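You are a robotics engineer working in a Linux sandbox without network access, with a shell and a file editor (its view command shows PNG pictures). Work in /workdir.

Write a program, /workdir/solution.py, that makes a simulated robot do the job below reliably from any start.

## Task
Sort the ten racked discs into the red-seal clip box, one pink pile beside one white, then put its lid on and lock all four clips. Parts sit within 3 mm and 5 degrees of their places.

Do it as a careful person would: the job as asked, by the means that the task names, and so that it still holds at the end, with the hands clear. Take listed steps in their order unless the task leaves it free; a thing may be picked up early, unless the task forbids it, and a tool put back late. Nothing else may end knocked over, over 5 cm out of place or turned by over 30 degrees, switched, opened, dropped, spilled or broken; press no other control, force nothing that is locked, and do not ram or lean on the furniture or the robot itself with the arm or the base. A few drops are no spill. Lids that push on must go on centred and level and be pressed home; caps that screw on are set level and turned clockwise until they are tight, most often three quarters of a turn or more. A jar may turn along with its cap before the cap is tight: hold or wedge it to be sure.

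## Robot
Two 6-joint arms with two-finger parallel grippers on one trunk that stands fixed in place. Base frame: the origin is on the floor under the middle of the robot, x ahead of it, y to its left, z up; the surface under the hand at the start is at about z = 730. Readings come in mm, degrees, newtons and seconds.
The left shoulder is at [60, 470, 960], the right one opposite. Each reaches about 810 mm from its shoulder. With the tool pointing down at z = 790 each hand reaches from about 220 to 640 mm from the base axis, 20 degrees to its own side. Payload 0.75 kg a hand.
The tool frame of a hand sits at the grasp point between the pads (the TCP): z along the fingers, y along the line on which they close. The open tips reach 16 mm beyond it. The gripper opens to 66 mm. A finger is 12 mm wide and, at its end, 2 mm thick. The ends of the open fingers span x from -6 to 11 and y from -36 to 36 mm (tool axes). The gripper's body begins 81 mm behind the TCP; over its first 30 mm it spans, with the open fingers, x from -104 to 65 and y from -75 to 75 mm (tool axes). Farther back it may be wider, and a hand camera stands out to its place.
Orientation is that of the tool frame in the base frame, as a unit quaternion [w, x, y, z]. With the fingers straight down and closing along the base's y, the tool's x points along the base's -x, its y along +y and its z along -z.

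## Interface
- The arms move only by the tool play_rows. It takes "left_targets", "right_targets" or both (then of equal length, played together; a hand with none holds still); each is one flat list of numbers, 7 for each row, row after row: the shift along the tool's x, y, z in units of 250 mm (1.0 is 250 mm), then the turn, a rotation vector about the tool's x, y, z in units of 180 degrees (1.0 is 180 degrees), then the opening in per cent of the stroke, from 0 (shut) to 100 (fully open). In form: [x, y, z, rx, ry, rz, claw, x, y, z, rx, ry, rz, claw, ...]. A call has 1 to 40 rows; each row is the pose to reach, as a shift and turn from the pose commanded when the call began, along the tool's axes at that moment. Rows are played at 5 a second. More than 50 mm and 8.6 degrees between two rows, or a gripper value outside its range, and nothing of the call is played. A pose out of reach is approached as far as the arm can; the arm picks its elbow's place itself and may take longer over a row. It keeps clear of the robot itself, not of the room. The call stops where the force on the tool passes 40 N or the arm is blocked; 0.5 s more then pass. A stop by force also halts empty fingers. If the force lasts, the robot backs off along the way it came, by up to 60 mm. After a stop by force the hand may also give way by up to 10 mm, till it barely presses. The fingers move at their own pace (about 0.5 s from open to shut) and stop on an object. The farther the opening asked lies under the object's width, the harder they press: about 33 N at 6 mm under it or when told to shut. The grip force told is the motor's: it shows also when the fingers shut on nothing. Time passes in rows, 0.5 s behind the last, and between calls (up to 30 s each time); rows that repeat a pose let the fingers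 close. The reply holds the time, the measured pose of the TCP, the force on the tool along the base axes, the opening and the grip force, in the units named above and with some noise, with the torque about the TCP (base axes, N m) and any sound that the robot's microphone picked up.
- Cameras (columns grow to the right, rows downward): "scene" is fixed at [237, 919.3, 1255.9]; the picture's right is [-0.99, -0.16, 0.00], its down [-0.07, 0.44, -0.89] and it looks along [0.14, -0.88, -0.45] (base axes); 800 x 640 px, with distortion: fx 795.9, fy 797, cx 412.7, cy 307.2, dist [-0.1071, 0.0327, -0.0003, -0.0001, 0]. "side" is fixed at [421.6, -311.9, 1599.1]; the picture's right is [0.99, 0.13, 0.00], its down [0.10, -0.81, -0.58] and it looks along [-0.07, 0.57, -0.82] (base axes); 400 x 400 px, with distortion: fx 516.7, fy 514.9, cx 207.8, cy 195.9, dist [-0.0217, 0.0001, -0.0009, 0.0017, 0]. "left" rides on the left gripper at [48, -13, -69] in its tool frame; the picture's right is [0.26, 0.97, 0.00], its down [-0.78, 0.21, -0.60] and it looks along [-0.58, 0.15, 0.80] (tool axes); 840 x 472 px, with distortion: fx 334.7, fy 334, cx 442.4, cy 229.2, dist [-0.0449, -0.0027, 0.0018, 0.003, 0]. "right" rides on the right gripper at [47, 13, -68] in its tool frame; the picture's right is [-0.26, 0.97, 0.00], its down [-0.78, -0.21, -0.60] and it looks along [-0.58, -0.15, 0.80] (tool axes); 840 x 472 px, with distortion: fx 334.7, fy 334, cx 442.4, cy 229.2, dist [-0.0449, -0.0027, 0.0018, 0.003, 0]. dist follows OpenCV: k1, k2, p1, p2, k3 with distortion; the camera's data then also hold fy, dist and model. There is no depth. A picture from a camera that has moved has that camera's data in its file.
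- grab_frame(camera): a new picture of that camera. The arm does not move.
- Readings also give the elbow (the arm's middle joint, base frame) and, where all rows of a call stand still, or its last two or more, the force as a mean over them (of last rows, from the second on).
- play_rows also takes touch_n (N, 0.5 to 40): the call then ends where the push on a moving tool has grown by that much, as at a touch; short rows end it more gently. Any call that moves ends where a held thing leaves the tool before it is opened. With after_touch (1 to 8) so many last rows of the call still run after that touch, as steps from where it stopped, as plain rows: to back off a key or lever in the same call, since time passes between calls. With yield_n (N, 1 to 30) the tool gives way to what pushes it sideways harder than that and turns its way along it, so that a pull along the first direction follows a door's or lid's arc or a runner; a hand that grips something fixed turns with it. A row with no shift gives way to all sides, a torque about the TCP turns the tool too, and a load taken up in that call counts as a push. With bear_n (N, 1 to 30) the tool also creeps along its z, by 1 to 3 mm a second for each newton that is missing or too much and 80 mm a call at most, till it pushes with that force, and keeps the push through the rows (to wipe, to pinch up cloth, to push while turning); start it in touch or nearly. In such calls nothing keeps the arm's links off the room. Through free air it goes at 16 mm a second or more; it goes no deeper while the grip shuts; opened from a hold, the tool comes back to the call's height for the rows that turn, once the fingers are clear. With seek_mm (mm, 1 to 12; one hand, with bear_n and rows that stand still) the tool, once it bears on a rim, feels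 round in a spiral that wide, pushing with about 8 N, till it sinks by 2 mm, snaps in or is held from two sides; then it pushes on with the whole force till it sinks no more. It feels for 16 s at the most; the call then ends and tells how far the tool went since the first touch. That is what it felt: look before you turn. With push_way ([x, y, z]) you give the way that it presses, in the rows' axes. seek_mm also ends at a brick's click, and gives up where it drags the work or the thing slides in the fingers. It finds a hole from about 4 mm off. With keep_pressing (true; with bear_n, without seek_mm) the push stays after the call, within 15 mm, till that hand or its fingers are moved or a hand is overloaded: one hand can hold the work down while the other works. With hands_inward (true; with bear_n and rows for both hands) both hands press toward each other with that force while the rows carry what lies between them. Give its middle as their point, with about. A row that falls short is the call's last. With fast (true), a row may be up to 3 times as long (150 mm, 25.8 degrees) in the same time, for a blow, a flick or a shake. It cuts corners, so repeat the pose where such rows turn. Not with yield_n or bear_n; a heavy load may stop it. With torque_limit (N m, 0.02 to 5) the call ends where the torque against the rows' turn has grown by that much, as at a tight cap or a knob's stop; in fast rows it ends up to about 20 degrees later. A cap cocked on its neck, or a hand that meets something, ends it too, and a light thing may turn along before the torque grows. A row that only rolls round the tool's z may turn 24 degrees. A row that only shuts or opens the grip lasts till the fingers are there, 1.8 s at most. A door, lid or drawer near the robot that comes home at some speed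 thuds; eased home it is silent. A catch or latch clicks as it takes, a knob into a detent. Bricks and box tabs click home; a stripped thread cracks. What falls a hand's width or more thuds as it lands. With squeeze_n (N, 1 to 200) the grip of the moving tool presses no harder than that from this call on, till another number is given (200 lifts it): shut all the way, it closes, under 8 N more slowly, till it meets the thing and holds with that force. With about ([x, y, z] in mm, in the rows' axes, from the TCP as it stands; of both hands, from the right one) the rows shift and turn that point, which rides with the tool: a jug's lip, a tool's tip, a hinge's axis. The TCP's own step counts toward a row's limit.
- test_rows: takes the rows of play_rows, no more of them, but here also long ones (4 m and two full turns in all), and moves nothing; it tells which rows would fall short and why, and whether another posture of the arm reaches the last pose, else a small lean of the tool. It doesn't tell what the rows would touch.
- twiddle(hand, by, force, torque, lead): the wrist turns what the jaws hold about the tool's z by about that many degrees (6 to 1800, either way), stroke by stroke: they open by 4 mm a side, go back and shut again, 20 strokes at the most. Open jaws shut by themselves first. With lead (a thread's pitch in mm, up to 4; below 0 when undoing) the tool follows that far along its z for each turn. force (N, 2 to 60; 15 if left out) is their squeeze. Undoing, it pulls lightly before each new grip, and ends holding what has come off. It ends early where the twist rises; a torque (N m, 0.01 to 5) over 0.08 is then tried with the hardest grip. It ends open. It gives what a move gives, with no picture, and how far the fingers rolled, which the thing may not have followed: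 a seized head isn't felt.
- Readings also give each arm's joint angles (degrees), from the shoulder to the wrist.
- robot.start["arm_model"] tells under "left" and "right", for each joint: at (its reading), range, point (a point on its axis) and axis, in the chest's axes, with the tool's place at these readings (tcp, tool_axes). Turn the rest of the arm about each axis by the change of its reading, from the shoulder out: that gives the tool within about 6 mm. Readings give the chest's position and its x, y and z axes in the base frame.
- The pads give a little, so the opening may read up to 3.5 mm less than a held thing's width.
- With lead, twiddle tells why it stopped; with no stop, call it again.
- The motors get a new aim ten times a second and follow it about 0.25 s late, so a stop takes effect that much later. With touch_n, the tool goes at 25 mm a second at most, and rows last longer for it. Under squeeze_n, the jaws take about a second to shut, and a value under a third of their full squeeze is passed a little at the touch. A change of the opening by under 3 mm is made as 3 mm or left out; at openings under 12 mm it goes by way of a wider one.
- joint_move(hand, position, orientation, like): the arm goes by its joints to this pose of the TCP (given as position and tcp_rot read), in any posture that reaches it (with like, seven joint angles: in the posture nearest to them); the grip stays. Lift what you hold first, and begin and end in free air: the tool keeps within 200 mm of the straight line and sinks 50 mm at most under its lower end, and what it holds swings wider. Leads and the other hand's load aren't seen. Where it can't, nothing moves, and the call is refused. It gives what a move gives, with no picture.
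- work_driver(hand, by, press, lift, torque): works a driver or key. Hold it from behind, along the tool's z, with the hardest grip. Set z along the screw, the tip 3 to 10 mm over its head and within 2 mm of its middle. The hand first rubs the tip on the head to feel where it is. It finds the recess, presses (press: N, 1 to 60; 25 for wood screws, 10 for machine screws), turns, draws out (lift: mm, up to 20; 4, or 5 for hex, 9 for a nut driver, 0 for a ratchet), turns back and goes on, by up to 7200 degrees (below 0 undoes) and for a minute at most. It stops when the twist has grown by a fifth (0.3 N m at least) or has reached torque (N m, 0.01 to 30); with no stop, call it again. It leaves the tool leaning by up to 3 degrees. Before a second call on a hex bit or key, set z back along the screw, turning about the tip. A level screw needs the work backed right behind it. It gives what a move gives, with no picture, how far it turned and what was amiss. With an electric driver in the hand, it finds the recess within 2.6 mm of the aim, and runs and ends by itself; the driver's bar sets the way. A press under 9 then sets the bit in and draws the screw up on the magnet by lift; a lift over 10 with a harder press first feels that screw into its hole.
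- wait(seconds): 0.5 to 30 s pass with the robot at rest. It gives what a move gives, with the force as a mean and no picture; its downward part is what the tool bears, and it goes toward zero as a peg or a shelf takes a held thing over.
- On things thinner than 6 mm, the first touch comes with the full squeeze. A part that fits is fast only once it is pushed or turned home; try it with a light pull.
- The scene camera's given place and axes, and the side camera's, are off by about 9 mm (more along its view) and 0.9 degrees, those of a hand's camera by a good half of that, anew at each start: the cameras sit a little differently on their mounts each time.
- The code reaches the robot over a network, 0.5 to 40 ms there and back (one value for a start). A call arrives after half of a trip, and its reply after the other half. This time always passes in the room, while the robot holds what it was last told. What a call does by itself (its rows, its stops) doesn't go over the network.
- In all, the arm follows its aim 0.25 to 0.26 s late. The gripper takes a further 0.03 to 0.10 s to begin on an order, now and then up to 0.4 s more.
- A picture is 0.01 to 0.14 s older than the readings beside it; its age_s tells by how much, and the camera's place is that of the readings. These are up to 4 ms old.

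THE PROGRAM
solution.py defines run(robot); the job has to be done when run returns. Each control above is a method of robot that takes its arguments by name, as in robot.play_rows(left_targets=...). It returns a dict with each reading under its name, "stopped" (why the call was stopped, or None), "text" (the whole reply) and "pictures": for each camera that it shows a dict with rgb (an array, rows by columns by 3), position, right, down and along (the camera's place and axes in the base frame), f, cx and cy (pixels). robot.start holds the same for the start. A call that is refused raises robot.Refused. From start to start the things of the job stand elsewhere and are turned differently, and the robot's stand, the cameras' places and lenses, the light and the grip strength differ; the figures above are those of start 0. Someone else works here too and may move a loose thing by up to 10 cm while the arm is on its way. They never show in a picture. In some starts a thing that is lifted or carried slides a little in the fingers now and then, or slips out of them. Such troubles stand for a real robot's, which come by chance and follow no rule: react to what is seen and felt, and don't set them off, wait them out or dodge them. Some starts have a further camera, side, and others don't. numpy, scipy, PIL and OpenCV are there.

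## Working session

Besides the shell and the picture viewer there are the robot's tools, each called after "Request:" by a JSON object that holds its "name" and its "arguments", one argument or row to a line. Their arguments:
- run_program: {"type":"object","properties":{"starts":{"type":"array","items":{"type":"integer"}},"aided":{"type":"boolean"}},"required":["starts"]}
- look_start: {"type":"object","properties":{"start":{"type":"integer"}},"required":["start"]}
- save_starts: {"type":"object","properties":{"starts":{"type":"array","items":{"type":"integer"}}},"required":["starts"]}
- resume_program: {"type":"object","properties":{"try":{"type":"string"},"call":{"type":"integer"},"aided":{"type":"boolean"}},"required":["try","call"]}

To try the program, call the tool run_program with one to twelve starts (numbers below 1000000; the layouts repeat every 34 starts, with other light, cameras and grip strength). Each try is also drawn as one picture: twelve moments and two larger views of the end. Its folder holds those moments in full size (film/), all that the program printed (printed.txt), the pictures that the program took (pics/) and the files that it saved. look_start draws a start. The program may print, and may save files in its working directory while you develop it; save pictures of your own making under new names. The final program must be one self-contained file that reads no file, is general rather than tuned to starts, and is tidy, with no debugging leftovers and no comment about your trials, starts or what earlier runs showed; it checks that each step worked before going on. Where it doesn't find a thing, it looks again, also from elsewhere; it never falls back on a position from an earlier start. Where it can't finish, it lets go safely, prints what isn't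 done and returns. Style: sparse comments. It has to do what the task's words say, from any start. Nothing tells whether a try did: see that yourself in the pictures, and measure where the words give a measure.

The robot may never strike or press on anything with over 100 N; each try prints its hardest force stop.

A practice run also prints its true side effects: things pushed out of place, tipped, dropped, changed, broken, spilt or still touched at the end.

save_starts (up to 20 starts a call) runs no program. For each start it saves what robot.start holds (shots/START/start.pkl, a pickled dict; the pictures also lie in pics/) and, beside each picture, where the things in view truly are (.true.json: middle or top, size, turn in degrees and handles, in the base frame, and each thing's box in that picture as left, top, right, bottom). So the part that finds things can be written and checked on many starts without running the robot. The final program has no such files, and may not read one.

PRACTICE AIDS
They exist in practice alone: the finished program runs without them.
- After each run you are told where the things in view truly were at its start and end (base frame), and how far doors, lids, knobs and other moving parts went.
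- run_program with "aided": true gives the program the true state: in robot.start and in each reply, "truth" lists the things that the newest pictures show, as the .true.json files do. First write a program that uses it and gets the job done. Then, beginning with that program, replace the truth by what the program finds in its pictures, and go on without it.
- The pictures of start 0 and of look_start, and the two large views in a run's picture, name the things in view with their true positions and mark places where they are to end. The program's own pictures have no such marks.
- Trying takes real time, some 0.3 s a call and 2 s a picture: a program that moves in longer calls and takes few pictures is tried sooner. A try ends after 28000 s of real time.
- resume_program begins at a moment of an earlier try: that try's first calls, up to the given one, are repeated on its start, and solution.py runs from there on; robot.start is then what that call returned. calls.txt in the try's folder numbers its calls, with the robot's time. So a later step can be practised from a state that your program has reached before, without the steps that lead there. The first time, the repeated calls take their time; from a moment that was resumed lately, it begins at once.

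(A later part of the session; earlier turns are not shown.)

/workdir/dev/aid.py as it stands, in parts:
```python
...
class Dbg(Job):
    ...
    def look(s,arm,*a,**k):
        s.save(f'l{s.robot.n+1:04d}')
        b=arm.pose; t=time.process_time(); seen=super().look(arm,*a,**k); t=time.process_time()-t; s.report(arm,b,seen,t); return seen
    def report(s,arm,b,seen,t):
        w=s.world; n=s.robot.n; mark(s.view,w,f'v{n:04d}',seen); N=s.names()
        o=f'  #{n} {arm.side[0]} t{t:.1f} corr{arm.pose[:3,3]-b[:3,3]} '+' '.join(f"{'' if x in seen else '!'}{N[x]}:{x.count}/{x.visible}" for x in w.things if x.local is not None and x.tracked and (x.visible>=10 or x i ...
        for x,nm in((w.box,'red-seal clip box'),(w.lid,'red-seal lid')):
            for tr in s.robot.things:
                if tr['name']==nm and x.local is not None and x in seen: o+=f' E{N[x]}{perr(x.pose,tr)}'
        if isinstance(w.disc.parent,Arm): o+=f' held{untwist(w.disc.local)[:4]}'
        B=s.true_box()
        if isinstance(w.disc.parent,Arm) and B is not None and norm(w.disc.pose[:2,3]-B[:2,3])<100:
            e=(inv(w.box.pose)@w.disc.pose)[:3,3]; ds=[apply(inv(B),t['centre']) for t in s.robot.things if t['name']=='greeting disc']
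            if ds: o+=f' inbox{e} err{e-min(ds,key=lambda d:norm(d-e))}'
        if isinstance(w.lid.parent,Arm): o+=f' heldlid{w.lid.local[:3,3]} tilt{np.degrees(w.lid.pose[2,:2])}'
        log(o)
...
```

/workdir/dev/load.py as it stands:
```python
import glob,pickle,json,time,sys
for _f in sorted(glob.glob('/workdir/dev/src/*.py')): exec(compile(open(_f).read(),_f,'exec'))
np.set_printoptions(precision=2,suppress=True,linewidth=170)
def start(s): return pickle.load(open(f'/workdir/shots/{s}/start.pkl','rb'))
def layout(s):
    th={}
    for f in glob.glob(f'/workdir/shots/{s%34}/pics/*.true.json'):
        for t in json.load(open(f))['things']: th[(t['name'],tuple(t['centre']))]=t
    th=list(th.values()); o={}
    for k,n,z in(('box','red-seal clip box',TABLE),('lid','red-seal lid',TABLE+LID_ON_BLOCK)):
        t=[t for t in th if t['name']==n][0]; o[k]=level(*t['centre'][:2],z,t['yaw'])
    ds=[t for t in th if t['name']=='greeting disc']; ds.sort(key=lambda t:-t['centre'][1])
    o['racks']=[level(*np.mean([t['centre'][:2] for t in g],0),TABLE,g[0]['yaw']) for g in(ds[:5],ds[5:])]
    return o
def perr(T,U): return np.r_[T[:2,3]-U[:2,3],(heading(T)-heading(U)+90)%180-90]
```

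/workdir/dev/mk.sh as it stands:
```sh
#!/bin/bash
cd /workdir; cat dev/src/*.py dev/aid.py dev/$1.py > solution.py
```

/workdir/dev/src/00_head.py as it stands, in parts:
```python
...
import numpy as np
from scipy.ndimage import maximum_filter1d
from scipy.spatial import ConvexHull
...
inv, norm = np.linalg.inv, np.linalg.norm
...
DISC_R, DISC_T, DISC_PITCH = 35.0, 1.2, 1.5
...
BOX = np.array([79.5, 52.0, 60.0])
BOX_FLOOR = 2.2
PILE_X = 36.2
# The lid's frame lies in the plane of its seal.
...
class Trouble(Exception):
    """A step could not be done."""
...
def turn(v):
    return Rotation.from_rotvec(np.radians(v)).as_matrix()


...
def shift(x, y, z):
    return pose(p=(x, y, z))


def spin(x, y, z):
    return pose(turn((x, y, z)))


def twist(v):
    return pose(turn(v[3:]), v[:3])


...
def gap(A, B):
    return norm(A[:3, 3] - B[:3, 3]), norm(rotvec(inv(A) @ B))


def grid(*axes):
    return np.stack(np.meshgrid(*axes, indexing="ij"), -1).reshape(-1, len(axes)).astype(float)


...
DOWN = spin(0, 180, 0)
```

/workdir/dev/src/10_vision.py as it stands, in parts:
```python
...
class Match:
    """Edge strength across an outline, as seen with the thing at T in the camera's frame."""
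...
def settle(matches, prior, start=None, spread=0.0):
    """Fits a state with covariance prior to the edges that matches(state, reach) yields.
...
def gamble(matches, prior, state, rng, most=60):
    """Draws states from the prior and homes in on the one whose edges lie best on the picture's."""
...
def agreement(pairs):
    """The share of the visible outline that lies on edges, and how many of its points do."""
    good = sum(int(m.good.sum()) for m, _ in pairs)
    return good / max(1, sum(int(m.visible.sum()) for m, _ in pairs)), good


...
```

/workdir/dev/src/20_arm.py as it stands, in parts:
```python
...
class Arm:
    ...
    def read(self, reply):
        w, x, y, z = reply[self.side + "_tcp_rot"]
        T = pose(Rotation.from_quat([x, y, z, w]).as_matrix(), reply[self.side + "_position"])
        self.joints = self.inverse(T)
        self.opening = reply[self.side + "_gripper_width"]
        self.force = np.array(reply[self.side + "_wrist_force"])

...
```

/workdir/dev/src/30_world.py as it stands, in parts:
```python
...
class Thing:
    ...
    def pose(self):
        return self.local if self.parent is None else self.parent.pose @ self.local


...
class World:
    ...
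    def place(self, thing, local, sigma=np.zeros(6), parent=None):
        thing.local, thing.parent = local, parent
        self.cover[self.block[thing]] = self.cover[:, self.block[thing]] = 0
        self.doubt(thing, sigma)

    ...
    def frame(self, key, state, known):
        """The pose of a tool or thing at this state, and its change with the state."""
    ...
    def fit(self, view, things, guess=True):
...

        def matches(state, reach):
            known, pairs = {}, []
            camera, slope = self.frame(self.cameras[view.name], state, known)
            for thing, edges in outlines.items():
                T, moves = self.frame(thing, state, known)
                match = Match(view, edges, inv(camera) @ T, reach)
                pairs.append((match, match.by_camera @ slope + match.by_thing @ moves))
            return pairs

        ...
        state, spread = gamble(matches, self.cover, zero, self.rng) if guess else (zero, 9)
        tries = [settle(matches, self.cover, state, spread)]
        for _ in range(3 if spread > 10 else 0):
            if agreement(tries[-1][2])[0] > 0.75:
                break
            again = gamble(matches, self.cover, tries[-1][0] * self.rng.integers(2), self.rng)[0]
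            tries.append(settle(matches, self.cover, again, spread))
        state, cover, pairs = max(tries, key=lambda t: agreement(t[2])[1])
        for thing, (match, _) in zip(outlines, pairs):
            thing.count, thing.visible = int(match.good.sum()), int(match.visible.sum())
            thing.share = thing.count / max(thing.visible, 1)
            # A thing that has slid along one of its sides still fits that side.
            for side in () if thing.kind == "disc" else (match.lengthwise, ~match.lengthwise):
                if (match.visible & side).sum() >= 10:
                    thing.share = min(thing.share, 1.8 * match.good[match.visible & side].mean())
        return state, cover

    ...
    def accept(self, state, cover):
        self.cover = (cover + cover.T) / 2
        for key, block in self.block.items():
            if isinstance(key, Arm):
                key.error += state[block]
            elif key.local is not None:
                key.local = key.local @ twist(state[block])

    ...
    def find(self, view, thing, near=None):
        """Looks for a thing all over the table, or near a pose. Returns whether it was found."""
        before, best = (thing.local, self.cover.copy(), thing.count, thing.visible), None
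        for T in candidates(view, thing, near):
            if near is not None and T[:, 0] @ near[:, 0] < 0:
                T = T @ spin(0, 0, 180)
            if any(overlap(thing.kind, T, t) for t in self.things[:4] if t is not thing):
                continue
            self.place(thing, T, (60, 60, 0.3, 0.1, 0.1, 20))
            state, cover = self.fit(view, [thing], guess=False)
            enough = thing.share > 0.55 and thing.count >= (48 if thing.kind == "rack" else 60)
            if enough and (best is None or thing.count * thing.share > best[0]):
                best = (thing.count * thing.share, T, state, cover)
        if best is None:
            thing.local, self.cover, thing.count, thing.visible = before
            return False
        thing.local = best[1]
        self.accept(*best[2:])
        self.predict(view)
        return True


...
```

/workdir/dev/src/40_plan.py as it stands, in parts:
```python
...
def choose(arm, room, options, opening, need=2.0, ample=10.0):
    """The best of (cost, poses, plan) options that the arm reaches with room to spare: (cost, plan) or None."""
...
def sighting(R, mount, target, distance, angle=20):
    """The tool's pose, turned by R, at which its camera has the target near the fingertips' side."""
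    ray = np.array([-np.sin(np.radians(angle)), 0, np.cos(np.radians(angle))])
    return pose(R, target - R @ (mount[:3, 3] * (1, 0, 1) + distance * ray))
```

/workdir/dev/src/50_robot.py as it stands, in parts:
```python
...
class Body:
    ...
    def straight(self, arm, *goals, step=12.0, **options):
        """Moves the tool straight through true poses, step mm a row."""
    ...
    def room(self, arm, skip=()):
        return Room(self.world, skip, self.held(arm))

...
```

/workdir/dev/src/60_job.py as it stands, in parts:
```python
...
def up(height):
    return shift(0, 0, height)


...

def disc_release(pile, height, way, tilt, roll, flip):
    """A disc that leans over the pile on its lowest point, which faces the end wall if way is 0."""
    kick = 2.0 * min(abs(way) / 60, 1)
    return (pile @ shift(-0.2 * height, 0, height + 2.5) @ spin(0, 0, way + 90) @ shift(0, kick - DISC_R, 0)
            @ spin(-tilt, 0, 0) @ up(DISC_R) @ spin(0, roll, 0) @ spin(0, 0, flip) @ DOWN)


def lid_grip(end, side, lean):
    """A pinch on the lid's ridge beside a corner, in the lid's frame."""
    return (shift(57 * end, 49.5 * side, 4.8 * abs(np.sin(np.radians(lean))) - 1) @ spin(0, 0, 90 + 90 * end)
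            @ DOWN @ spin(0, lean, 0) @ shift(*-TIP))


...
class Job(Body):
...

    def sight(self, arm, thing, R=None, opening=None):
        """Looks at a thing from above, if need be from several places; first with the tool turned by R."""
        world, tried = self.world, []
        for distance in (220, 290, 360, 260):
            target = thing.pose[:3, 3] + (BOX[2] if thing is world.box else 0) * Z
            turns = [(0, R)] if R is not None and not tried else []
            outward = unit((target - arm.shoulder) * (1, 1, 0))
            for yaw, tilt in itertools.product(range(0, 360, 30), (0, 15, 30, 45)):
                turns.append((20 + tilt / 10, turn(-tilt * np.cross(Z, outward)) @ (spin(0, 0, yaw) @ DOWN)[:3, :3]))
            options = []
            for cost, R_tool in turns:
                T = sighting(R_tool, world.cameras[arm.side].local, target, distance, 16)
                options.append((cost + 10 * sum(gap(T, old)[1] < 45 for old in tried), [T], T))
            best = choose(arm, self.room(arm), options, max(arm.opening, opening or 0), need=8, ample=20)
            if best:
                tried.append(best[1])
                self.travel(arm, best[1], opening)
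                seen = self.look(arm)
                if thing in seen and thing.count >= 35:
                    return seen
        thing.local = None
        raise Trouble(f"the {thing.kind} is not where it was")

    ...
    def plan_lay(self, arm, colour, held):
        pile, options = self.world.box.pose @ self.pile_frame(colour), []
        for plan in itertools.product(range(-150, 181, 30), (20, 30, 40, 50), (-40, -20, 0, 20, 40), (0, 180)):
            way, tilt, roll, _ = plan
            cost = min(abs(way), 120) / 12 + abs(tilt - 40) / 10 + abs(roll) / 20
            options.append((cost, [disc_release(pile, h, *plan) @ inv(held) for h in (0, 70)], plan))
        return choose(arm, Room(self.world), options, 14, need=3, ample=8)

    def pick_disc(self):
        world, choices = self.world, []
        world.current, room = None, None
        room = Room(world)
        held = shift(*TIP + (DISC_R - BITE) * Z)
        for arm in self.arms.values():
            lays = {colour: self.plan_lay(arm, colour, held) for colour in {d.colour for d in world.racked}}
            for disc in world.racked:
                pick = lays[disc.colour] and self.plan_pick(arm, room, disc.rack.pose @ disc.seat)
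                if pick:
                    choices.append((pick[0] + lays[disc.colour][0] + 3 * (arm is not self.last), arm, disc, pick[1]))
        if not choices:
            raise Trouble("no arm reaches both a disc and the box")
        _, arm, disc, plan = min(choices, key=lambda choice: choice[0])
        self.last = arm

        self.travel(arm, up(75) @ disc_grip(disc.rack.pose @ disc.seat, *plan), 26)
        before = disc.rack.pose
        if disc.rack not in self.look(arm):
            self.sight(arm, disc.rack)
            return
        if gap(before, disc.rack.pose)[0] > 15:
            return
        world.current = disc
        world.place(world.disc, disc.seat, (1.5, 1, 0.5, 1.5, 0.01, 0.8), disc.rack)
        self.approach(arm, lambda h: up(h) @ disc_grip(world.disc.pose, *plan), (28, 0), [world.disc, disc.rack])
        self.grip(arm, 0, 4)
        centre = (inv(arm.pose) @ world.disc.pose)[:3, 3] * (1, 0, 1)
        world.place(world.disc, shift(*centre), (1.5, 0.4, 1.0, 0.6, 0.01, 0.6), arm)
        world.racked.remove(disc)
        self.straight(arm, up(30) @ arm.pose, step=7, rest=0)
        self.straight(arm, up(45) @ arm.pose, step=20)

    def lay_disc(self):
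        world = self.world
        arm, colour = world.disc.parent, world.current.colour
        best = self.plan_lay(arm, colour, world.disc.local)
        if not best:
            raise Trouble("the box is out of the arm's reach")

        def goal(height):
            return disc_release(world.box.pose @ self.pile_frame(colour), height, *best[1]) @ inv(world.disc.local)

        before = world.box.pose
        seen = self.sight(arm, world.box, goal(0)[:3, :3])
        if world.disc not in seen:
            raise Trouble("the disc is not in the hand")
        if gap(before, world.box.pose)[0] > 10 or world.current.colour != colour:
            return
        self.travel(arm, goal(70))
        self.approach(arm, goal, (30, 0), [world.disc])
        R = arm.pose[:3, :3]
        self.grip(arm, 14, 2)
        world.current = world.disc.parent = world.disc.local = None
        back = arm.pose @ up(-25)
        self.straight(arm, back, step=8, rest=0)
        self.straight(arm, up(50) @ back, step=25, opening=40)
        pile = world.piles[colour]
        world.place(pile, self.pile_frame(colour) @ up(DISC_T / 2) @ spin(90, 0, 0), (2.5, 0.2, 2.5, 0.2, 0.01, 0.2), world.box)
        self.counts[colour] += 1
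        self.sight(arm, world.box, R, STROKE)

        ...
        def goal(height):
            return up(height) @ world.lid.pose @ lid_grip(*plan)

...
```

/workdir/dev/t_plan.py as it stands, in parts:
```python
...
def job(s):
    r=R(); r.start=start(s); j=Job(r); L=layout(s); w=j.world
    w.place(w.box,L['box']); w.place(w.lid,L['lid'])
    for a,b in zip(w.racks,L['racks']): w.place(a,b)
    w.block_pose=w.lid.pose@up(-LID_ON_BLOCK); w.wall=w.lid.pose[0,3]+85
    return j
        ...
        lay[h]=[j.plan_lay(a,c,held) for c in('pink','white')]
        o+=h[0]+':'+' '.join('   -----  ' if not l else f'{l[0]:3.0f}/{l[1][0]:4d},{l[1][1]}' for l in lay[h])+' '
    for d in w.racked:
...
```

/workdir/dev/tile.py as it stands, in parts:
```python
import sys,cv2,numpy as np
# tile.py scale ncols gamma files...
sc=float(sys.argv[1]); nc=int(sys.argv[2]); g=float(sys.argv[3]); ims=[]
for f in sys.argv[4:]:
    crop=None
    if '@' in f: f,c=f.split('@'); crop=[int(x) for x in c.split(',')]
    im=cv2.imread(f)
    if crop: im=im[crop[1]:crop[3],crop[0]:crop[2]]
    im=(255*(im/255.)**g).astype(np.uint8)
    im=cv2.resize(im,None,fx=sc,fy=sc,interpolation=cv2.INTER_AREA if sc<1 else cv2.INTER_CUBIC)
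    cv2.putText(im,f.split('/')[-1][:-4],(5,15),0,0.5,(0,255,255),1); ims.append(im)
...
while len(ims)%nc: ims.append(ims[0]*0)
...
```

```bash
cd /workdir; cut -c1-230 runs/015_start9/log.txt | head -70
```

```text
== #16 survey t=19 wall=530 0.00 0.00 0.00 0.00 0.00 0.00 0.00 0.00 0.00 0.00
  #19 l t0.7 corr[-0.   0.3  0.1] 
  #21 l t4.2 corr[-10.2  -2.3   1.1] r0:37/64 box:58/146 lid:25/111 Ebox[-9.5 -8.7 -4.8] Elid[-17.5 -21.7  -4.9]
  #23 l t1.5 corr[-0.2  1.5  1. ] r0:38/54 box:143/160 lid:62/80 Ebox[-9.2 -6.3 -0.5] Elid[-9.5 -8.1 -0.7]
  #25 l t1.1 corr[0.6 0.1 0. ] r0:49/88 r1:23/80 box:87/90 Ebox[-8.1 -6.7 -0.2]
  #28 r t0.8 corr[ 2.8  8.8 -1.1] r0:25/26 r1:40/66 box:49/75 lid:87/113 Ebox[3.4 2.2 1.5] Elid[6.1 5.9 1.4]
  #30 r t0.2 corr[-2.  -0.9  0.9] r0:22/26 !r1:17/38 box:103/130 lid:118/160 Ebox[1.8 1.2 1.2] Elid[4.1 4.2 1.2]
  #32 r t0.2 corr[-0.5 -0.5 -0.6] r0:25/27 r1:43/85 box:88/122 lid:97/139 Ebox[0.8 1.5 1. ] Elid[2.9 4.1 1. ]
  #34 r t0.1 corr[ 0.1 -0.1 -0.3] r0:21/27 r1:59/102 box:79/104 lid:105/143 Ebox[0.9 1.9 1. ] Elid[2.9 4.6 1. ]
== #34 pick_disc t=57 wall=600 0.02 0.21 0.21 0.04 0.20 0.20 0.19 0.01 0.00 0.00
  #37 l t0.1 corr[-3.4  0.9 -0.7] r0:61/71 !box:10/19 lid:102/125 Elid[2.9 4.4 1. ]
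  #40 l t0.1 corr[-1.   0.5  0.2] r0:35/56 !box:5/16 lid:77/95 disc:27/38 Elid[2.9 4.6 1. ]
  #42 l t0.1 corr[-0.6  0.6  0.2] r0:29/50 !box:3/18 lid:34/49 disc:22/38 Elid[3.  4.7 0.9]
== #48 lay_disc t=78 wall=600 0.02 0.23 0.20 0.04 0.20 0.19 0.01 0.00 0.00 0.19
  plan pink (np.float64(3.6021947340752587), (0, 30, 0, 0))
  #50 l t0.1 corr[-0.3 -1.1 -0.2] !r0:6/10 r1:36/49 box:63/79 !lid:13/15 disc:28/33 Ebox[1.6 1.1 1. ] held[ 1.6 -0.8 41.5  0.9] inbox[  9.9  -0.  155.4] err[ 0.   0.5 -0.6]
  #53 l t0.1 corr[-0.4  1.3 -0.3] box:52/71 disc:23/32 Ebox[1.3 1.2 1.1] held[ 1.6 -0.8 41.5  1.1] inbox[47.9  0.2 64.6] err[-0.2 -0.1 -1.4]
  #55 l t0.2 corr[-1.2  0.9  0.3] !box:12/49 disc:26/32 held[ 1.6 -0.7 41.5  1.2] inbox[55.1  0.8 35.2] err[ 2.7  0.7 -0.8]
  #63 l t0.3 corr[-0.9  0.2 -0.1] r1:24/34 box:59/94 lid:92/108 P:42/44 Ebox[1.5 0.9 1.2] Elid[3.4 4.3 1. ]
  true piles [31.2  1.2  3. ]
  est piles [array([33.7,  0.7])]
== #63 pick_disc t=100 wall=600 0.02 0.23 0.20 0.04 0.20 0.19 0.01 0.00 0.00
  #65 l t0.1 corr[ 0.7  0.2 -0.4] r0:50/69 lid:47/58 Elid[4.7 3.3 0.9]
  #68 l t0.1 corr[-1.5  0.8  0.2] r0:30/56 !box:7/14 lid:41/58 disc:30/38 Elid[4.2 3.8 0.9]
  #71 l t0.1 corr[-1.2  0.6  0.1] !r0:19/49 lid:18/23 disc:24/38 Elid[4.2 3.8 0.9]
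== #77 lay_disc t=117 wall=600 0.03 0.23 0.03 0.20 0.19 0.01 0.00 0.00 0.19
  plan pink (np.float64(3.4284805342296574), (0, 30, 0, 0))
  #79 l t0.1 corr[-0.8  0.1  0.1] !r0:9/10 r1:34/49 box:69/79 !lid:13/13 !disc:7/33 P:27/38 Ebox[2.5 0.3 1.1] held[ 2.4  0.  41.3  0. ] inbox[ 10.6  -3.5 158.3] err[ 1.5 -0.9  0.3]
TROUBLE the disc is not in the hand
== #79 lay_disc t=120 wall=600 0.03 0.23 0.03 0.20 0.19 0.01 0.00 0.00 0.19
  plan pink (np.float64(3.1180130162556092), (0, 30, 0, 0))
  #81 l t0.1 corr[-0.6  0.4  0.1] !r0:7/10 r1:33/49 box:69/79 !lid:7/12 !disc:2/33 P:31/38 Ebox[2.6 0.3 1.1] held[ 2.4  0.  41.3  0. ] inbox[ 10.5  -3.4 158.3] err[ 1.4 -0.8 -0.7]
TROUBLE the disc is not in the hand
== #81 lay_disc t=122 wall=600 0.03 0.23 0.03 0.20 0.19 0.01 0.00 0.00 0.19
  plan pink (np.float64(3.11588261172917), (0, 30, 0, 0))
  #83 l t0.1 corr[-0.7  0.2  0.2] !r0:3/10 r1:39/49 box:70/79 !lid:9/12 !disc:3/33 P:25/37 Ebox[2.5 0.2 1.1] held[ 2.4  0.  41.3  0. ] inbox[ 10.1  -4.2 158.1] err[ 1.8 -0.9  0.1]
TROUBLE the disc is not in the hand
== #83 lay_disc t=124 wall=600 0.03 0.23 0.03 0.20 0.19 0.01 0.00 0.00 0.19
  plan pink (np.float64(3.1147256672419505), (0, 30, 0, 0))
  #85 l t0.1 corr[-0.8  0.4  0.5] !r0:3/10 r1:40/49 box:62/79 !lid:8/12 !disc:2/33 P:37/39 Ebox[2.5 0.2 1.1] held[ 2.4  0.  41.3  0. ] inbox[ 10.3  -3.  157.8] err[ 1.9 -1.1 -0.2]
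TROUBLE the disc is not in the hand
== #85 lay_disc t=126 wall=600 0.03 0.23 0.03 0.20 0.19 0.01 0.00 0.00 0.19
  plan pink (np.float64(3.1163500903847456), (0, 30, 0, 0))
  #87 l t0.1 corr[-0.9  0.4  0.6] !r0:4/10 r1:34/49 box:72/79 !lid:7/12 !disc:4/33 P:33/38 Ebox[2.5 0.2 1.1] held[ 2.4  0.  41.3  0. ] inbox[ 10.1  -3.  157.6] err[ 1.7 -1.1 -0.4]
TROUBLE the disc is not in the hand
== #87 lay_disc t=128 wall=600 0.03 0.23 0.03 0.20 0.19 0.01 0.00 0.00 0.19
  plan pink (np.float64(3.11554451372389), (0, 30, 0, 0))
  #89 l t0.1 corr[-0.9  0.3  0.5] !r0:9/10 r1:38/49 box:67/79 !lid:11/12 !disc:3/33 P:32/38 Ebox[2.4 0.2 1.1] held[ 2.4  0.  41.3  0. ] inbox[  9.9  -3.2 157.5] err[ 1.5 -1.3 -0.5]
TROUBLE the disc is not in the hand
== #89 lay_disc t=130 wall=600 0.03 0.23 0.03 0.20 0.19 0.01 0.00 0.00 0.19
  plan pink (np.float64(3.1145151129867124), (0, 30, 0, 0))
  #91 l t0.1 corr[-0.9  0.4  0.6] !r0:5/10 r1:42/49 box:72/79 !lid:7/12 !disc:1/33 P:37/38 Ebox[2.5 0.2 1.1] held[ 2.4  0.  41.3  0. ] inbox[  9.9  -3.2 157.5] err[ 2.2 -0.7 -0.5]
TROUBLE the disc is not in the hand
== #91 lay_disc t=132 wall=600 0.03 0.23 0.03 0.20 0.19 0.01 0.00 0.00 0.19
  plan pink (np.float64(3.113924847267743), (0, 30, 0, 0))
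  #93 l t0.1 corr[-0.9  0.4  0.6] !r0:5/10 r1:40/49 box:70/79 !lid:4/12 !disc:2/33 P:36/38 Ebox[2.4 0.3 1.1] held[ 2.4  0.  41.3  0. ] inbox[  9.7  -3.2 157.4] err[ 2.1 -0.7 -0.6]
TROUBLE the disc is not in the hand
== #93 lay_disc t=134 wall=600 0.03 0.23 0.03 0.20 0.19 0.01 0.00 0.00 0.19
  plan pink (np.float64(3.112906508186862), (0, 30, 0, 0))
  #95 l t0.1 corr[-0.6  0.1 -0. ] !r0:4/10 r1:34/49 box:65/79 !lid:9/12 !disc:2/33 P:33/38 Ebox[2.5 0.2 1.1] held[ 2.4  0.  41.3  0. ] inbox[  9.3  -3.3 157.1] err[ 1.7 -0.7 -0.9]
TROUBLE the disc is not in the hand
== #95 lay_disc t=136 wall=600 0.03 0.23 0.03 0.20 0.19 0.01 0.00 0.00 0.19
  plan pink (np.float64(3.11177031579871), (0, 30, 0, 0))
  #97 l t0.1 corr[-0.8  0.4  0.2] !r0:7/10 r1:41/49 box:71/79 !lid:11/12 !disc:0/33 P:34/37 Ebox[2.5 0.3 1.1] held[ 2.4  0.  41.3  0. ] inbox[  9.5  -3.7 158.3] err[ 1.2 -0.4 -0.7]
TROUBLE the disc is not in the hand
== #97 lay_disc t=138 wall=600 0.03 0.23 0.03 0.20 0.19 0.01 0.00 0.00 0.19
  plan pink (np.float64(3.104762485192849), (0, 30, 0, 0))
  #99 l t0.1 corr[-0.8  0.4  0.3] !r0:5/10 r1:41/49 box:69/79 !lid:9/13 !disc:3/33 P:35/38 Ebox[2.5 0.2 1.1] held[ 2.4  0.  41.3  0. ] inbox[  9.5  -4.2 158.5] err[ 1.2 -0.9 -0.5]
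TROUBLE the disc is not in the hand
== #99 lay_disc t=140 wall=600 0.03 0.23 0.03 0.20 0.19 0.01 0.00 0.00 0.19
```

```bash
cd /workdir; R=runs/015_start9; python dev/tile.py 0.75 3 1 $R/v0019.jpg $R/v0021.jpg $R/v0025.jpg $R/v0042.jpg $R/v0050.jpg $R/v0053.jpg $R/v0055.jpg $R/v0063.jpg $R/v0079.jpg; sed -n 53,64p $R/calls.txt
```

```text
53 86.5 s grab_frame
54 88.2 s play_rows
55 88.2 s grab_frame
56 89.6 s play_rows
57 90.7 s play_rows
58 91.8 s play_rows
59 93.0 s play_rows
60 94.4 s play_rows
61 95.7 s play_rows
62 99.5 s play_rows
63 99.5 s grab_frame
64 103.1 s play_rows
```

View /workdir/dev/m.png

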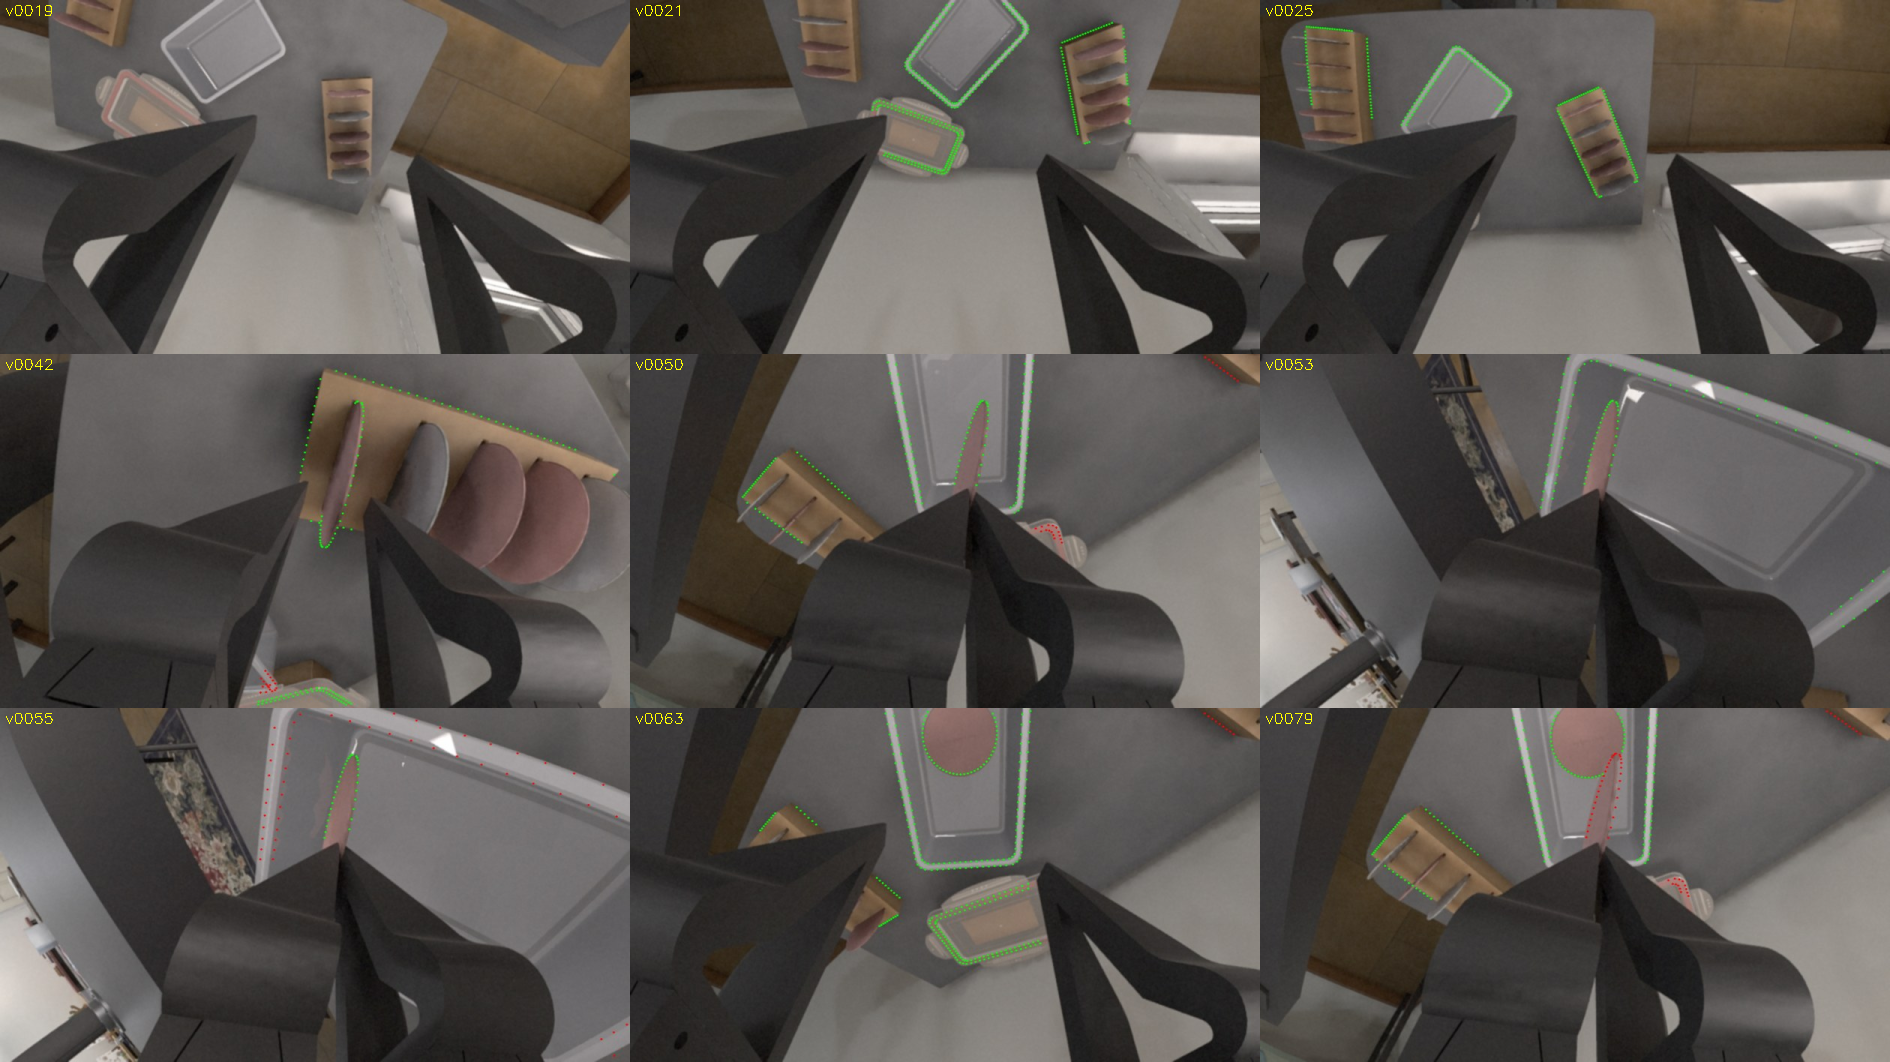

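```bash
cd /workdir; python - <<'EOF'
def sub(p,*pairs):
    s=open(p).read()
    for a,b in pairs:
        assert a in s,(p,a)
        s=s.replace(a,b)
    open(p,'w').write(s)
open('/workdir/dev/sub.py','w').write('''def sub(p,*pairs):
    import glob
    p=glob.glob('/workdir/dev/src/'+p+'*')[0] if p[0].isdigit() else '/workdir/dev/'+p
    s=open(p).read()
    for a,b in pairs:
        assert a in s,(p,a)
        s=s.replace(a,b)
    open(p,'w').write(s)
def between(p,a,b,new):
    import glob
    p=glob.glob('/workdir/dev/src/'+p+'*')[0] if p[0].isdigit() else '/workdir/dev/'+p
    s=open(p).read(); i=s.index(a); j=s.index(b,i) if b else len(s)
    open(p,'w').write(s[:i]+new+s[j:])
''')
exec(open('/workdir/dev/sub.py').read())
sub('00',("PILE_X = 36.2","PILE_X = 35.3"),("from scipy.ndimage","from scipy.linalg import block_diag\nfrom scipy.ndimage"))
between('30','''        def matches(state, reach):
            known, pairs = {}, []''','''        for thing, (match, _) in zip''','''        # Each outline may also be a little off in this picture alone.
        n = len(self.cover)
        slack = [0.15 + 0.001 * norm(thing.pose[:3, 3] - view.pose[:3, 3]) for thing in outlines]
        prior = block_diag(self.cover, np.diag(np.square(np.outer(slack, (1, 1, 2, 0.7, 0.7, 0.5)).ravel())))

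        def matches(state, reach):
            known, pairs = {}, []
            camera, slope = self.frame(self.cameras[view.name], state, known)
            for i, (thing, edges) in enumerate(outlines.items()):
                own = slice(n + 6 * i, n + 6 * i + 6)
                T, moves = self.frame(thing, state, known)
                match = Match(view, edges, inv(camera) @ T @ twist(state[own]), reach)
                J = match.by_camera @ slope + match.by_thing @ moves
                J[:, own] = match.by_thing
                pairs.append((match, J))
            return pairs

        zero = np.zeros(len(prior))
        if not outlines:
            return zero, self.cover
        state, spread = gamble(matches, prior, zero, self.rng) if guess else (zero, 9)
        tries = [settle(matches, prior, state, spread)]
        for _ in range(3 if spread > 10 else 0):
            if agreement(tries[-1][2])[0] > 0.75:
                break
            again = gamble(matches, prior, tries[-1][0] * self.rng.integers(2), self.rng)[0]
            tries.append(settle(matches, prior, again, spread))
        state, cover, pairs = max(tries, key=lambda t: agreement(t[2])[1])
''')
sub('30',("""[match.visible & side].mean())
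        return state, cover""","""[match.visible & side].mean())
        return state[:n], cover[:n, :n]"""),
("best = (thing.count * thing.share, T, state, cover)","best = (thing.count * thing.share, T, state, cover, thing.count, thing.visible)"),
("""        thing.local = best[1]
        self.accept(*best[2:])""","""        _, thing.local, state, cover, thing.count, thing.visible = best
        self.accept(state, cover)"""))
between('60','def disc_release','def lid_grip','''def disc_release(pile, height, way, tilt, roll, flip):
    """A disc that stands on the pile's edge and leans over it, toward the end wall if way is 0.

    It is set a little too near that wall, which then guides it down into its place.
    """
    toward = np.cos(np.radians(way))
    beyond = 5 * toward if toward > 0 else 2 * toward
    return (pile @ shift(beyond, 0, height + 2) @ spin(0, 0, way - 90) @ shift(0, -DISC_R - 1, 0)
            @ spin(-tilt, 0, 0) @ up(DISC_R) @ spin(0, roll, 0) @ spin(0, 0, flip) @ DOWN)


''')
between('60','''        for plan in itertools.product(range(-150''','''            options.append((cost, [disc_release''','''        for plan in itertools.product(range(-160, 181, 20), (12, 20, 28, 40), range(-45, 46, 15), (0, 180)):
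            way, tilt, roll, _ = plan
            cost = abs(way) / 6 + abs(tilt - 28) / 6 + abs(roll) / 15
''')
between('60','''    def sight(self''','''            best = choose(arm, self.room(arm), options''','''    def sight(self, arm, thing, R, opening=None):
        """Looks at a thing from above with the tool turned about as by R; if need be, from other places."""
        world, tried = self.world, []
        for distance in (220, 290, 360, 260):
            target = thing.pose[:3, 3] + (BOX[2] if thing is world.box else 0) * Z
            options = []
            for tilt, yaw in itertools.product(grid(*[(-30, -15, 0, 15, 30)] * 2, (0,)), range(0, 360, 30)):
                T = sighting(turn(tilt) @ turn(yaw * Z) @ R, world.cameras[arm.side].local, target, distance, 15)
                slant = np.degrees(np.arccos(-T[2, 2]))
                cost = norm(tilt) / 10 + min(yaw, 360 - yaw) / 10 + max(slant - 15, 0) / 4
                options.append((cost + 15 * sum(gap(T, old)[1] < 45 for old in tried), [T], T))
''')
sub('60',("self.sight(arm, disc.rack)","self.sight(arm, disc.rack, arm.pose[:3, :3])"),
("""        if world.disc not in seen:
            raise Trouble("the disc is not in the hand")
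""",""),("        seen = self.sight(arm, world.box, goal(0)","        self.sight(arm, world.box, goal(0)"),
("(30, 0), [world.disc])","(20, 0), [world.disc, world.box])"),
("""        self.straight(arm, up(45) @ arm.pose, step=20)
""","""        self.straight(arm, up(45) @ arm.pose, step=20, rest=2)
        self.look(arm)
"""),("        world.current, room = None, None\n","        world.current = None\n"),
("up(DISC_T / 2) @ spin(90, 0, 0), (2.5, 0.2, 2.5,","up(DISC_T / 2) @ spin(90, 0, 0), (3, 0.2, 3,"))
sub('aid.py',("t{t:.1f} corr","t{t:.1f} o{arm.opening:.1f} corr"))
EOF
sed -i 's/{l\[1\]\[0\]:4d},{l\[1\]\[1\]}/{l[1][0]:4d},{l[1][1]},{l[1][2]:3d}/; s/w.wall=w.lid.pose\[0,3\]+85/w.wall=w.lid.pose[0,3]+185/' dev/t_plan.py; python dev/t_plan.py | cut -c1-125; dev/mk.sh full
```

```text
 0 l:  2/   0,28,  0   2/   0,28,  0 r:  3/   0,28,-15  39/-100,20, 45 l4  l4  l4  l4  l4  l4  l5  l5  l6  l8   lid (9, 'l', 
 1 l:  3/   0,20,  0   5/   0,12,  0 r:  8/   0,12,-30   2/   0,28,  0 l7  l7  l7  l7  l7  l10 r10 r10 r10 r10  lid (8, 'l', 
 2 l:  6/   0,12, 15   2/   0,28,  0 r:  5/   0,28, 15  22/  80,28,-30 l7  l8  l8  l8  l8  r23 r24 r24 r24 r25  lid (7, 'l', 
 3 l:  3/   0,20,  0   6/   0,12, 15 r: 15/  40,12,-30   5/   0,20, 15 l9  l9  l9  l8  l8  l10 l11 l11 l12 l14  lid (7, 'l', 
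 4 l:  2/   0,28,  0   2/   0,28,  0 r:  2/   0,28,  0   8/   0,12, 30 l5  l5  l5  l5  l5  l6  l6  l7  l8  r9   lid (8, 'l', 
 5 l:  2/   0,28,  0   2/   0,28,  0 r:  3/   0,28,  0  17/ -60,12, 30 l5  l4  l4  l4  l4  l5  l5  l5  l6  l6   lid (8, 'l', 
 6 l:  5/   0,12,  0   2/   0,28,  0 r: 24/  40,20,-30  11/   0,20, 30 l8  l8  l8  l8  l8  l9  l10 l11 l13 r25  lid (7, 'l', 
 7 l:  3/   0,28,-15   3/   0,28,  0 r:  3/   0,28,-15  19/ -60,12, 30 l6  l5  l5  l5  l5  l7  l8  l9  l9  l13  lid (8, 'l', 
 8 l:  6/   0,12,-15   4/   0,20,  0 r:  2/   0,28,  0   5/   0,12,-15 l8  l8  l8  l8  l8  r7  r7  r7  r7  r7   lid (7, 'l', 
 9 l:  4/   0,20,  0   5/   0,12,  0 r:  4/   0,20, 15   7/   0,12,-30 l7  l7  l7  l7  l7  l14 r8  r8  r8  r8   lid (7, 'l', 
10 l:  4/   0,28,-15   2/   0,28,  0 r: 24/ -20,12,-45  53/ 160,12,-45 l6  l6  l6  l6  l6  l7  l7  l9  l10 l11  lid (7, 'l', 
11 l:  3/   0,20,  0   2/   0,28,  0 r: 11/   0,12, 30   3/   0,28,  0 l6  l6  l6  l6  l6  r13 r13 r13 r14 r16  lid (10, 'r',
12 l:  4/   0,20,  0   2/   0,28,  0 r: 10/   0,12, 30   2/   0,28,  0 l7  l7  l6  l6  l6  l8  l8  l9  l9  l10  lid (7, 'l', 
13 l:  3/   0,28,  0   3/   0,20,  0 r: 26/ -40,12, 45   7/  20,28,-15 l6  l6  l6  l6  l6  l6  l7  l7  l9  l10  lid (8, 'l', 
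14 l:  2/   0,28,  0   3/   0,20,  0 r: 11/ -20,12, 30   4/   0,20,  0 l5  l5  l5  l5  l5  l7  l8  l8  l9  l12  lid (8, 'l', 
15 l:  5/   0,20,-15   2/   0,28,  0 r:   -----      -----   l7  l7  l7  l7  l7  l7  l8  l8  l9  l10  lid (8, 'l', (-1, -1, 0
16 l:  5/   0,20,-15   3/   0,20,  0 r:  5/   0,12,  0   4/   0,20,  0 l7  l7  l7  l7  l7  r7  r7  r7  r7  r7   lid (7, 'r', 
17 l:  2/   0,28,  0   3/   0,28,  0 r:  8/   0,28, 15    -----   l5  l5  l5  l5  l5  l5  l5  l5  l5  l6   lid (8, 'l', (-1, 
18 l:  2/   0,28,  0   2/   0,28,  0 r: 44/ 120,28,-45  12/ -20,28,-15 l4  l4  l4  l4  l4  l9  l18 r46 r46 r46  lid (8, 'l', 
19 l:  4/   0,20,  0   3/   0,20,  0 r:  5/   0,20, 15   3/   0,20,  0 !   l6  l6  l6  l6  r6  r6  r6  r6  r7   lid (7, 'l', 
20 l:  2/   0,28,  0   3/   0,28, 15 r:  5/   0,28, 15  23/  40,12,-45 l6  l6  l6  l6  l6  l5  l5  l6  l6  l7   lid (7, 'l', 
21 l:  4/   0,20,  0   5/   0,12,  0 r:  5/   0,12,-15   5/   0,20, 15 l7  l7  l7  l7  l7  r8  r8  r8  r8  r8   lid (6, 'l', 
22 l:  3/   0,28,-15   2/   0,28,  0 r:  3/   0,28,-15  23/ -80,20, 30 l5  l5  l5  l5  l5  l6  l7  l7  l8  l11  lid (9, 'l', 
23 l:  3/   0,28,  0   3/   0,28,  0 r: 11/  20,28, 15  39/  80,12,-45 l5  l5  l5  l5  l5  l6  l6  l7  l7  l8   lid (9, 'l', 
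24 l:  4/   0,12,  0   5/   0,20, 15 r:  2/   0,28,  0   8/   0,12,-15 l6  l6  l6  l7  l7  l8  l9  l9  r10 r10  lid (9, 'r', 
25 l:  5/   0,12,  0   3/   0,28,  0 r: 11/  20,12,-30   5/   0,20, 30 l7  l7  l7  l7  l7  l7  l7  l8  l8  l9   lid (7, 'l', 
26 l:  4/   0,28, 15   2/   0,28,  0 r: 33/  40,12,-45  11/   0,20, 30 l6  l6  l6  l6  l6  l8  l8  l9  l10 l13  lid (7, 'l', 
27 l:  4/   0,12,  0   3/   0,28,  0 r:  2/   0,28,  0  13/  20,12,-30 l7  l7  l7  l7  l8  l11 r14 r14 r14 r16  lid (9, 'l', 
28 l:  5/   0,20,-15   2/   0,28,  0 r:  6/   0,12, 15   2/   0,28,  0 l8  l8  l7  l7  l7  r8  r8  r8  r8  r8   lid (10, 'l',
29 l:  3/   0,20,  0   2/   0,28,  0 r:  4/   0,28, 15  29/  80,20,-45 l5  l5  l5  l5  l5  r30 r30 r31 r31 r31  lid (8, 'l', 
30 l:  3/   0,20,  0   3/   0,20,  0 r:  5/   0,28, 15  22/  80,28,-30 l5  l5  l5  l5  l5  l7  l8  l9  l11 l24  lid (8, 'l', 
31 l:  2/   0,28,  0   3/   0,28,  0 r: 21/  60,20, 30    -----   l4  l4  l4  l5  l5  l5  l5  l5  l5  l5   lid (8, 'l', (-1, 
32 l:  3/   0,20,  0   3/   0,28,  0 r:  3/   0,20,  0  16/  60,12,-15 l5  l5  l5  l5  l5  l7  l7  l8  l8  l9   lid (8, 'l', 
33 l:  4/   0,28, 15   5/   0,12,  0 r:  7/   0,12,-30   2/   0,28,  0 l7  l7  l7  l7  l7  r9  l8  l8  l8  l9   lid (6, 'l', 
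```

Request:
{"name": "run_program", "arguments": {
  "starts": [9],
  "aided": true
}}

```text
start 9: the program ran to its end; ended at 1246 s after 978 calls; force stops 0; side effects: none; picture: runs/016_start9/film.png
truly, at the start (base frame, mm): red-seal clip box middle [338.0, 102.0, 760.0], turned -42.0 degrees; greeting disc middle [340.0, 297.0, 775.0], turned -67.0 degrees; greeting disc middle [373.0, 311.0, 775.0], turned -67.0 degrees; greeting disc middle [406.0, 325.0, 775.0], turned -67.0 degrees; greeting disc middle [439.0, 339.0, 775.0], turned -67.0 degrees; greeting disc middle [473.0, 353.0, 775.0], turned -67.0 degrees; greeting disc middle [228.0, -94.0, 775.0], turned -99.0 degrees; greeting disc middle [263.0, -100.0, 775.0], turned -99.0 degrees; greeting disc middle [299.0, -106.0, 775.0], turned -99.0 degrees; greeting disc middle [334.0, -112.0, 775.0], turned -99.0 degrees; greeting disc middle [370.0, -118.0, 775.0], turned -99.0 degrees; red-seal lid middle [493.0, 10.0, 776.0], turned -111.0 degrees; red lid four-dot clip middle [433.0, 33.0, 780.0], turned to 0.0 degrees (shut 90.0, open 0.0); red lid one-dot clip middle [460.0, -76.0, 780.0], turned to 0.0 degrees (shut 90.0, open 0.0); disc rack middle [299.0, -106.0, 744.0], turned -99.0 degrees; lid block middle [493.0, 10.0, 752.0], turned -111.0 degrees
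truly, at the end (base frame, mm): red-seal clip box middle [337.0, 103.0, 760.0], turned -42.0 degrees; greeting disc middle [312.0, 126.0, 735.0], turned -139.0 degrees; greeting disc middle [359.0, 85.0, 733.0], turned -125.0 degrees; greeting disc middle [314.0, 126.0, 737.0], turned -139.0 degrees; greeting disc middle [312.0, 127.0, 734.0], turned -140.0 degrees; greeting disc middle [364.0, 81.0, 734.0], turned -125.0 degrees; greeting disc middle [363.0, 78.0, 736.0], turned -138.0 degrees; greeting disc middle [311.0, 126.0, 738.0], turned -103.0 degrees; greeting disc middle [368.0, 82.0, 737.0], turned -139.0 degrees; greeting disc middle [312.0, 126.0, 739.0], turned -109.0 degrees; greeting disc middle [312.0, 125.0, 741.0], turned -96.0 degrees; red-seal lid middle [460.0, 22.0, 770.0], turned -110.0 degrees; red lid one-dot clip middle [426.0, -64.0, 773.0], turned to 0.0 degrees (shut 90.0, open 0.0); red lid two-dot clip middle [509.0, 4.0, 809.0], turned to 0.0 degrees (shut 90.0, open 0.0); disc rack middle [296.0, -105.0, 744.0], turned -99.0 degrees; lid block middle [493.0, 10.0, 752.0], turned -111.0 degrees
truly, parts that move: red lid four-dot clip turns from 90 (shut) to 0 (open) degrees: 0 at the start, -0.5 to 0 on the way, -0.5 at the end; red lid one-dot clip turns from 90 (shut) to 0 (open) degrees: 0 at the start, 0 to 0 on the way, 0 at the end; red lid three-dot clip turns from 90 (shut) to 0 (open) degrees: 0 at the start, 0 to 0 on the way, 0 at the end; red lid two-dot clip turns from 90 (shut) to 0 (open) degrees: 0 at the start, 0 to 0 on the way, 0 at the end
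Trying again: the fingers missed the lid's ridge
Trying again: the lid is not where it was
Trying again: not everything was found on the table
Trying again: not everything was found on the table
Trying again: not everything was found on the table
Trying again: not everything was found on the table
Trying again: not everything was found on the table
Trying again: not everything was found on the table
Trying again: not everything was found on the table
Trying again: not everything was found on the table
Trying again: not everything was found on the table
Trying again: not everything was found on the table
```

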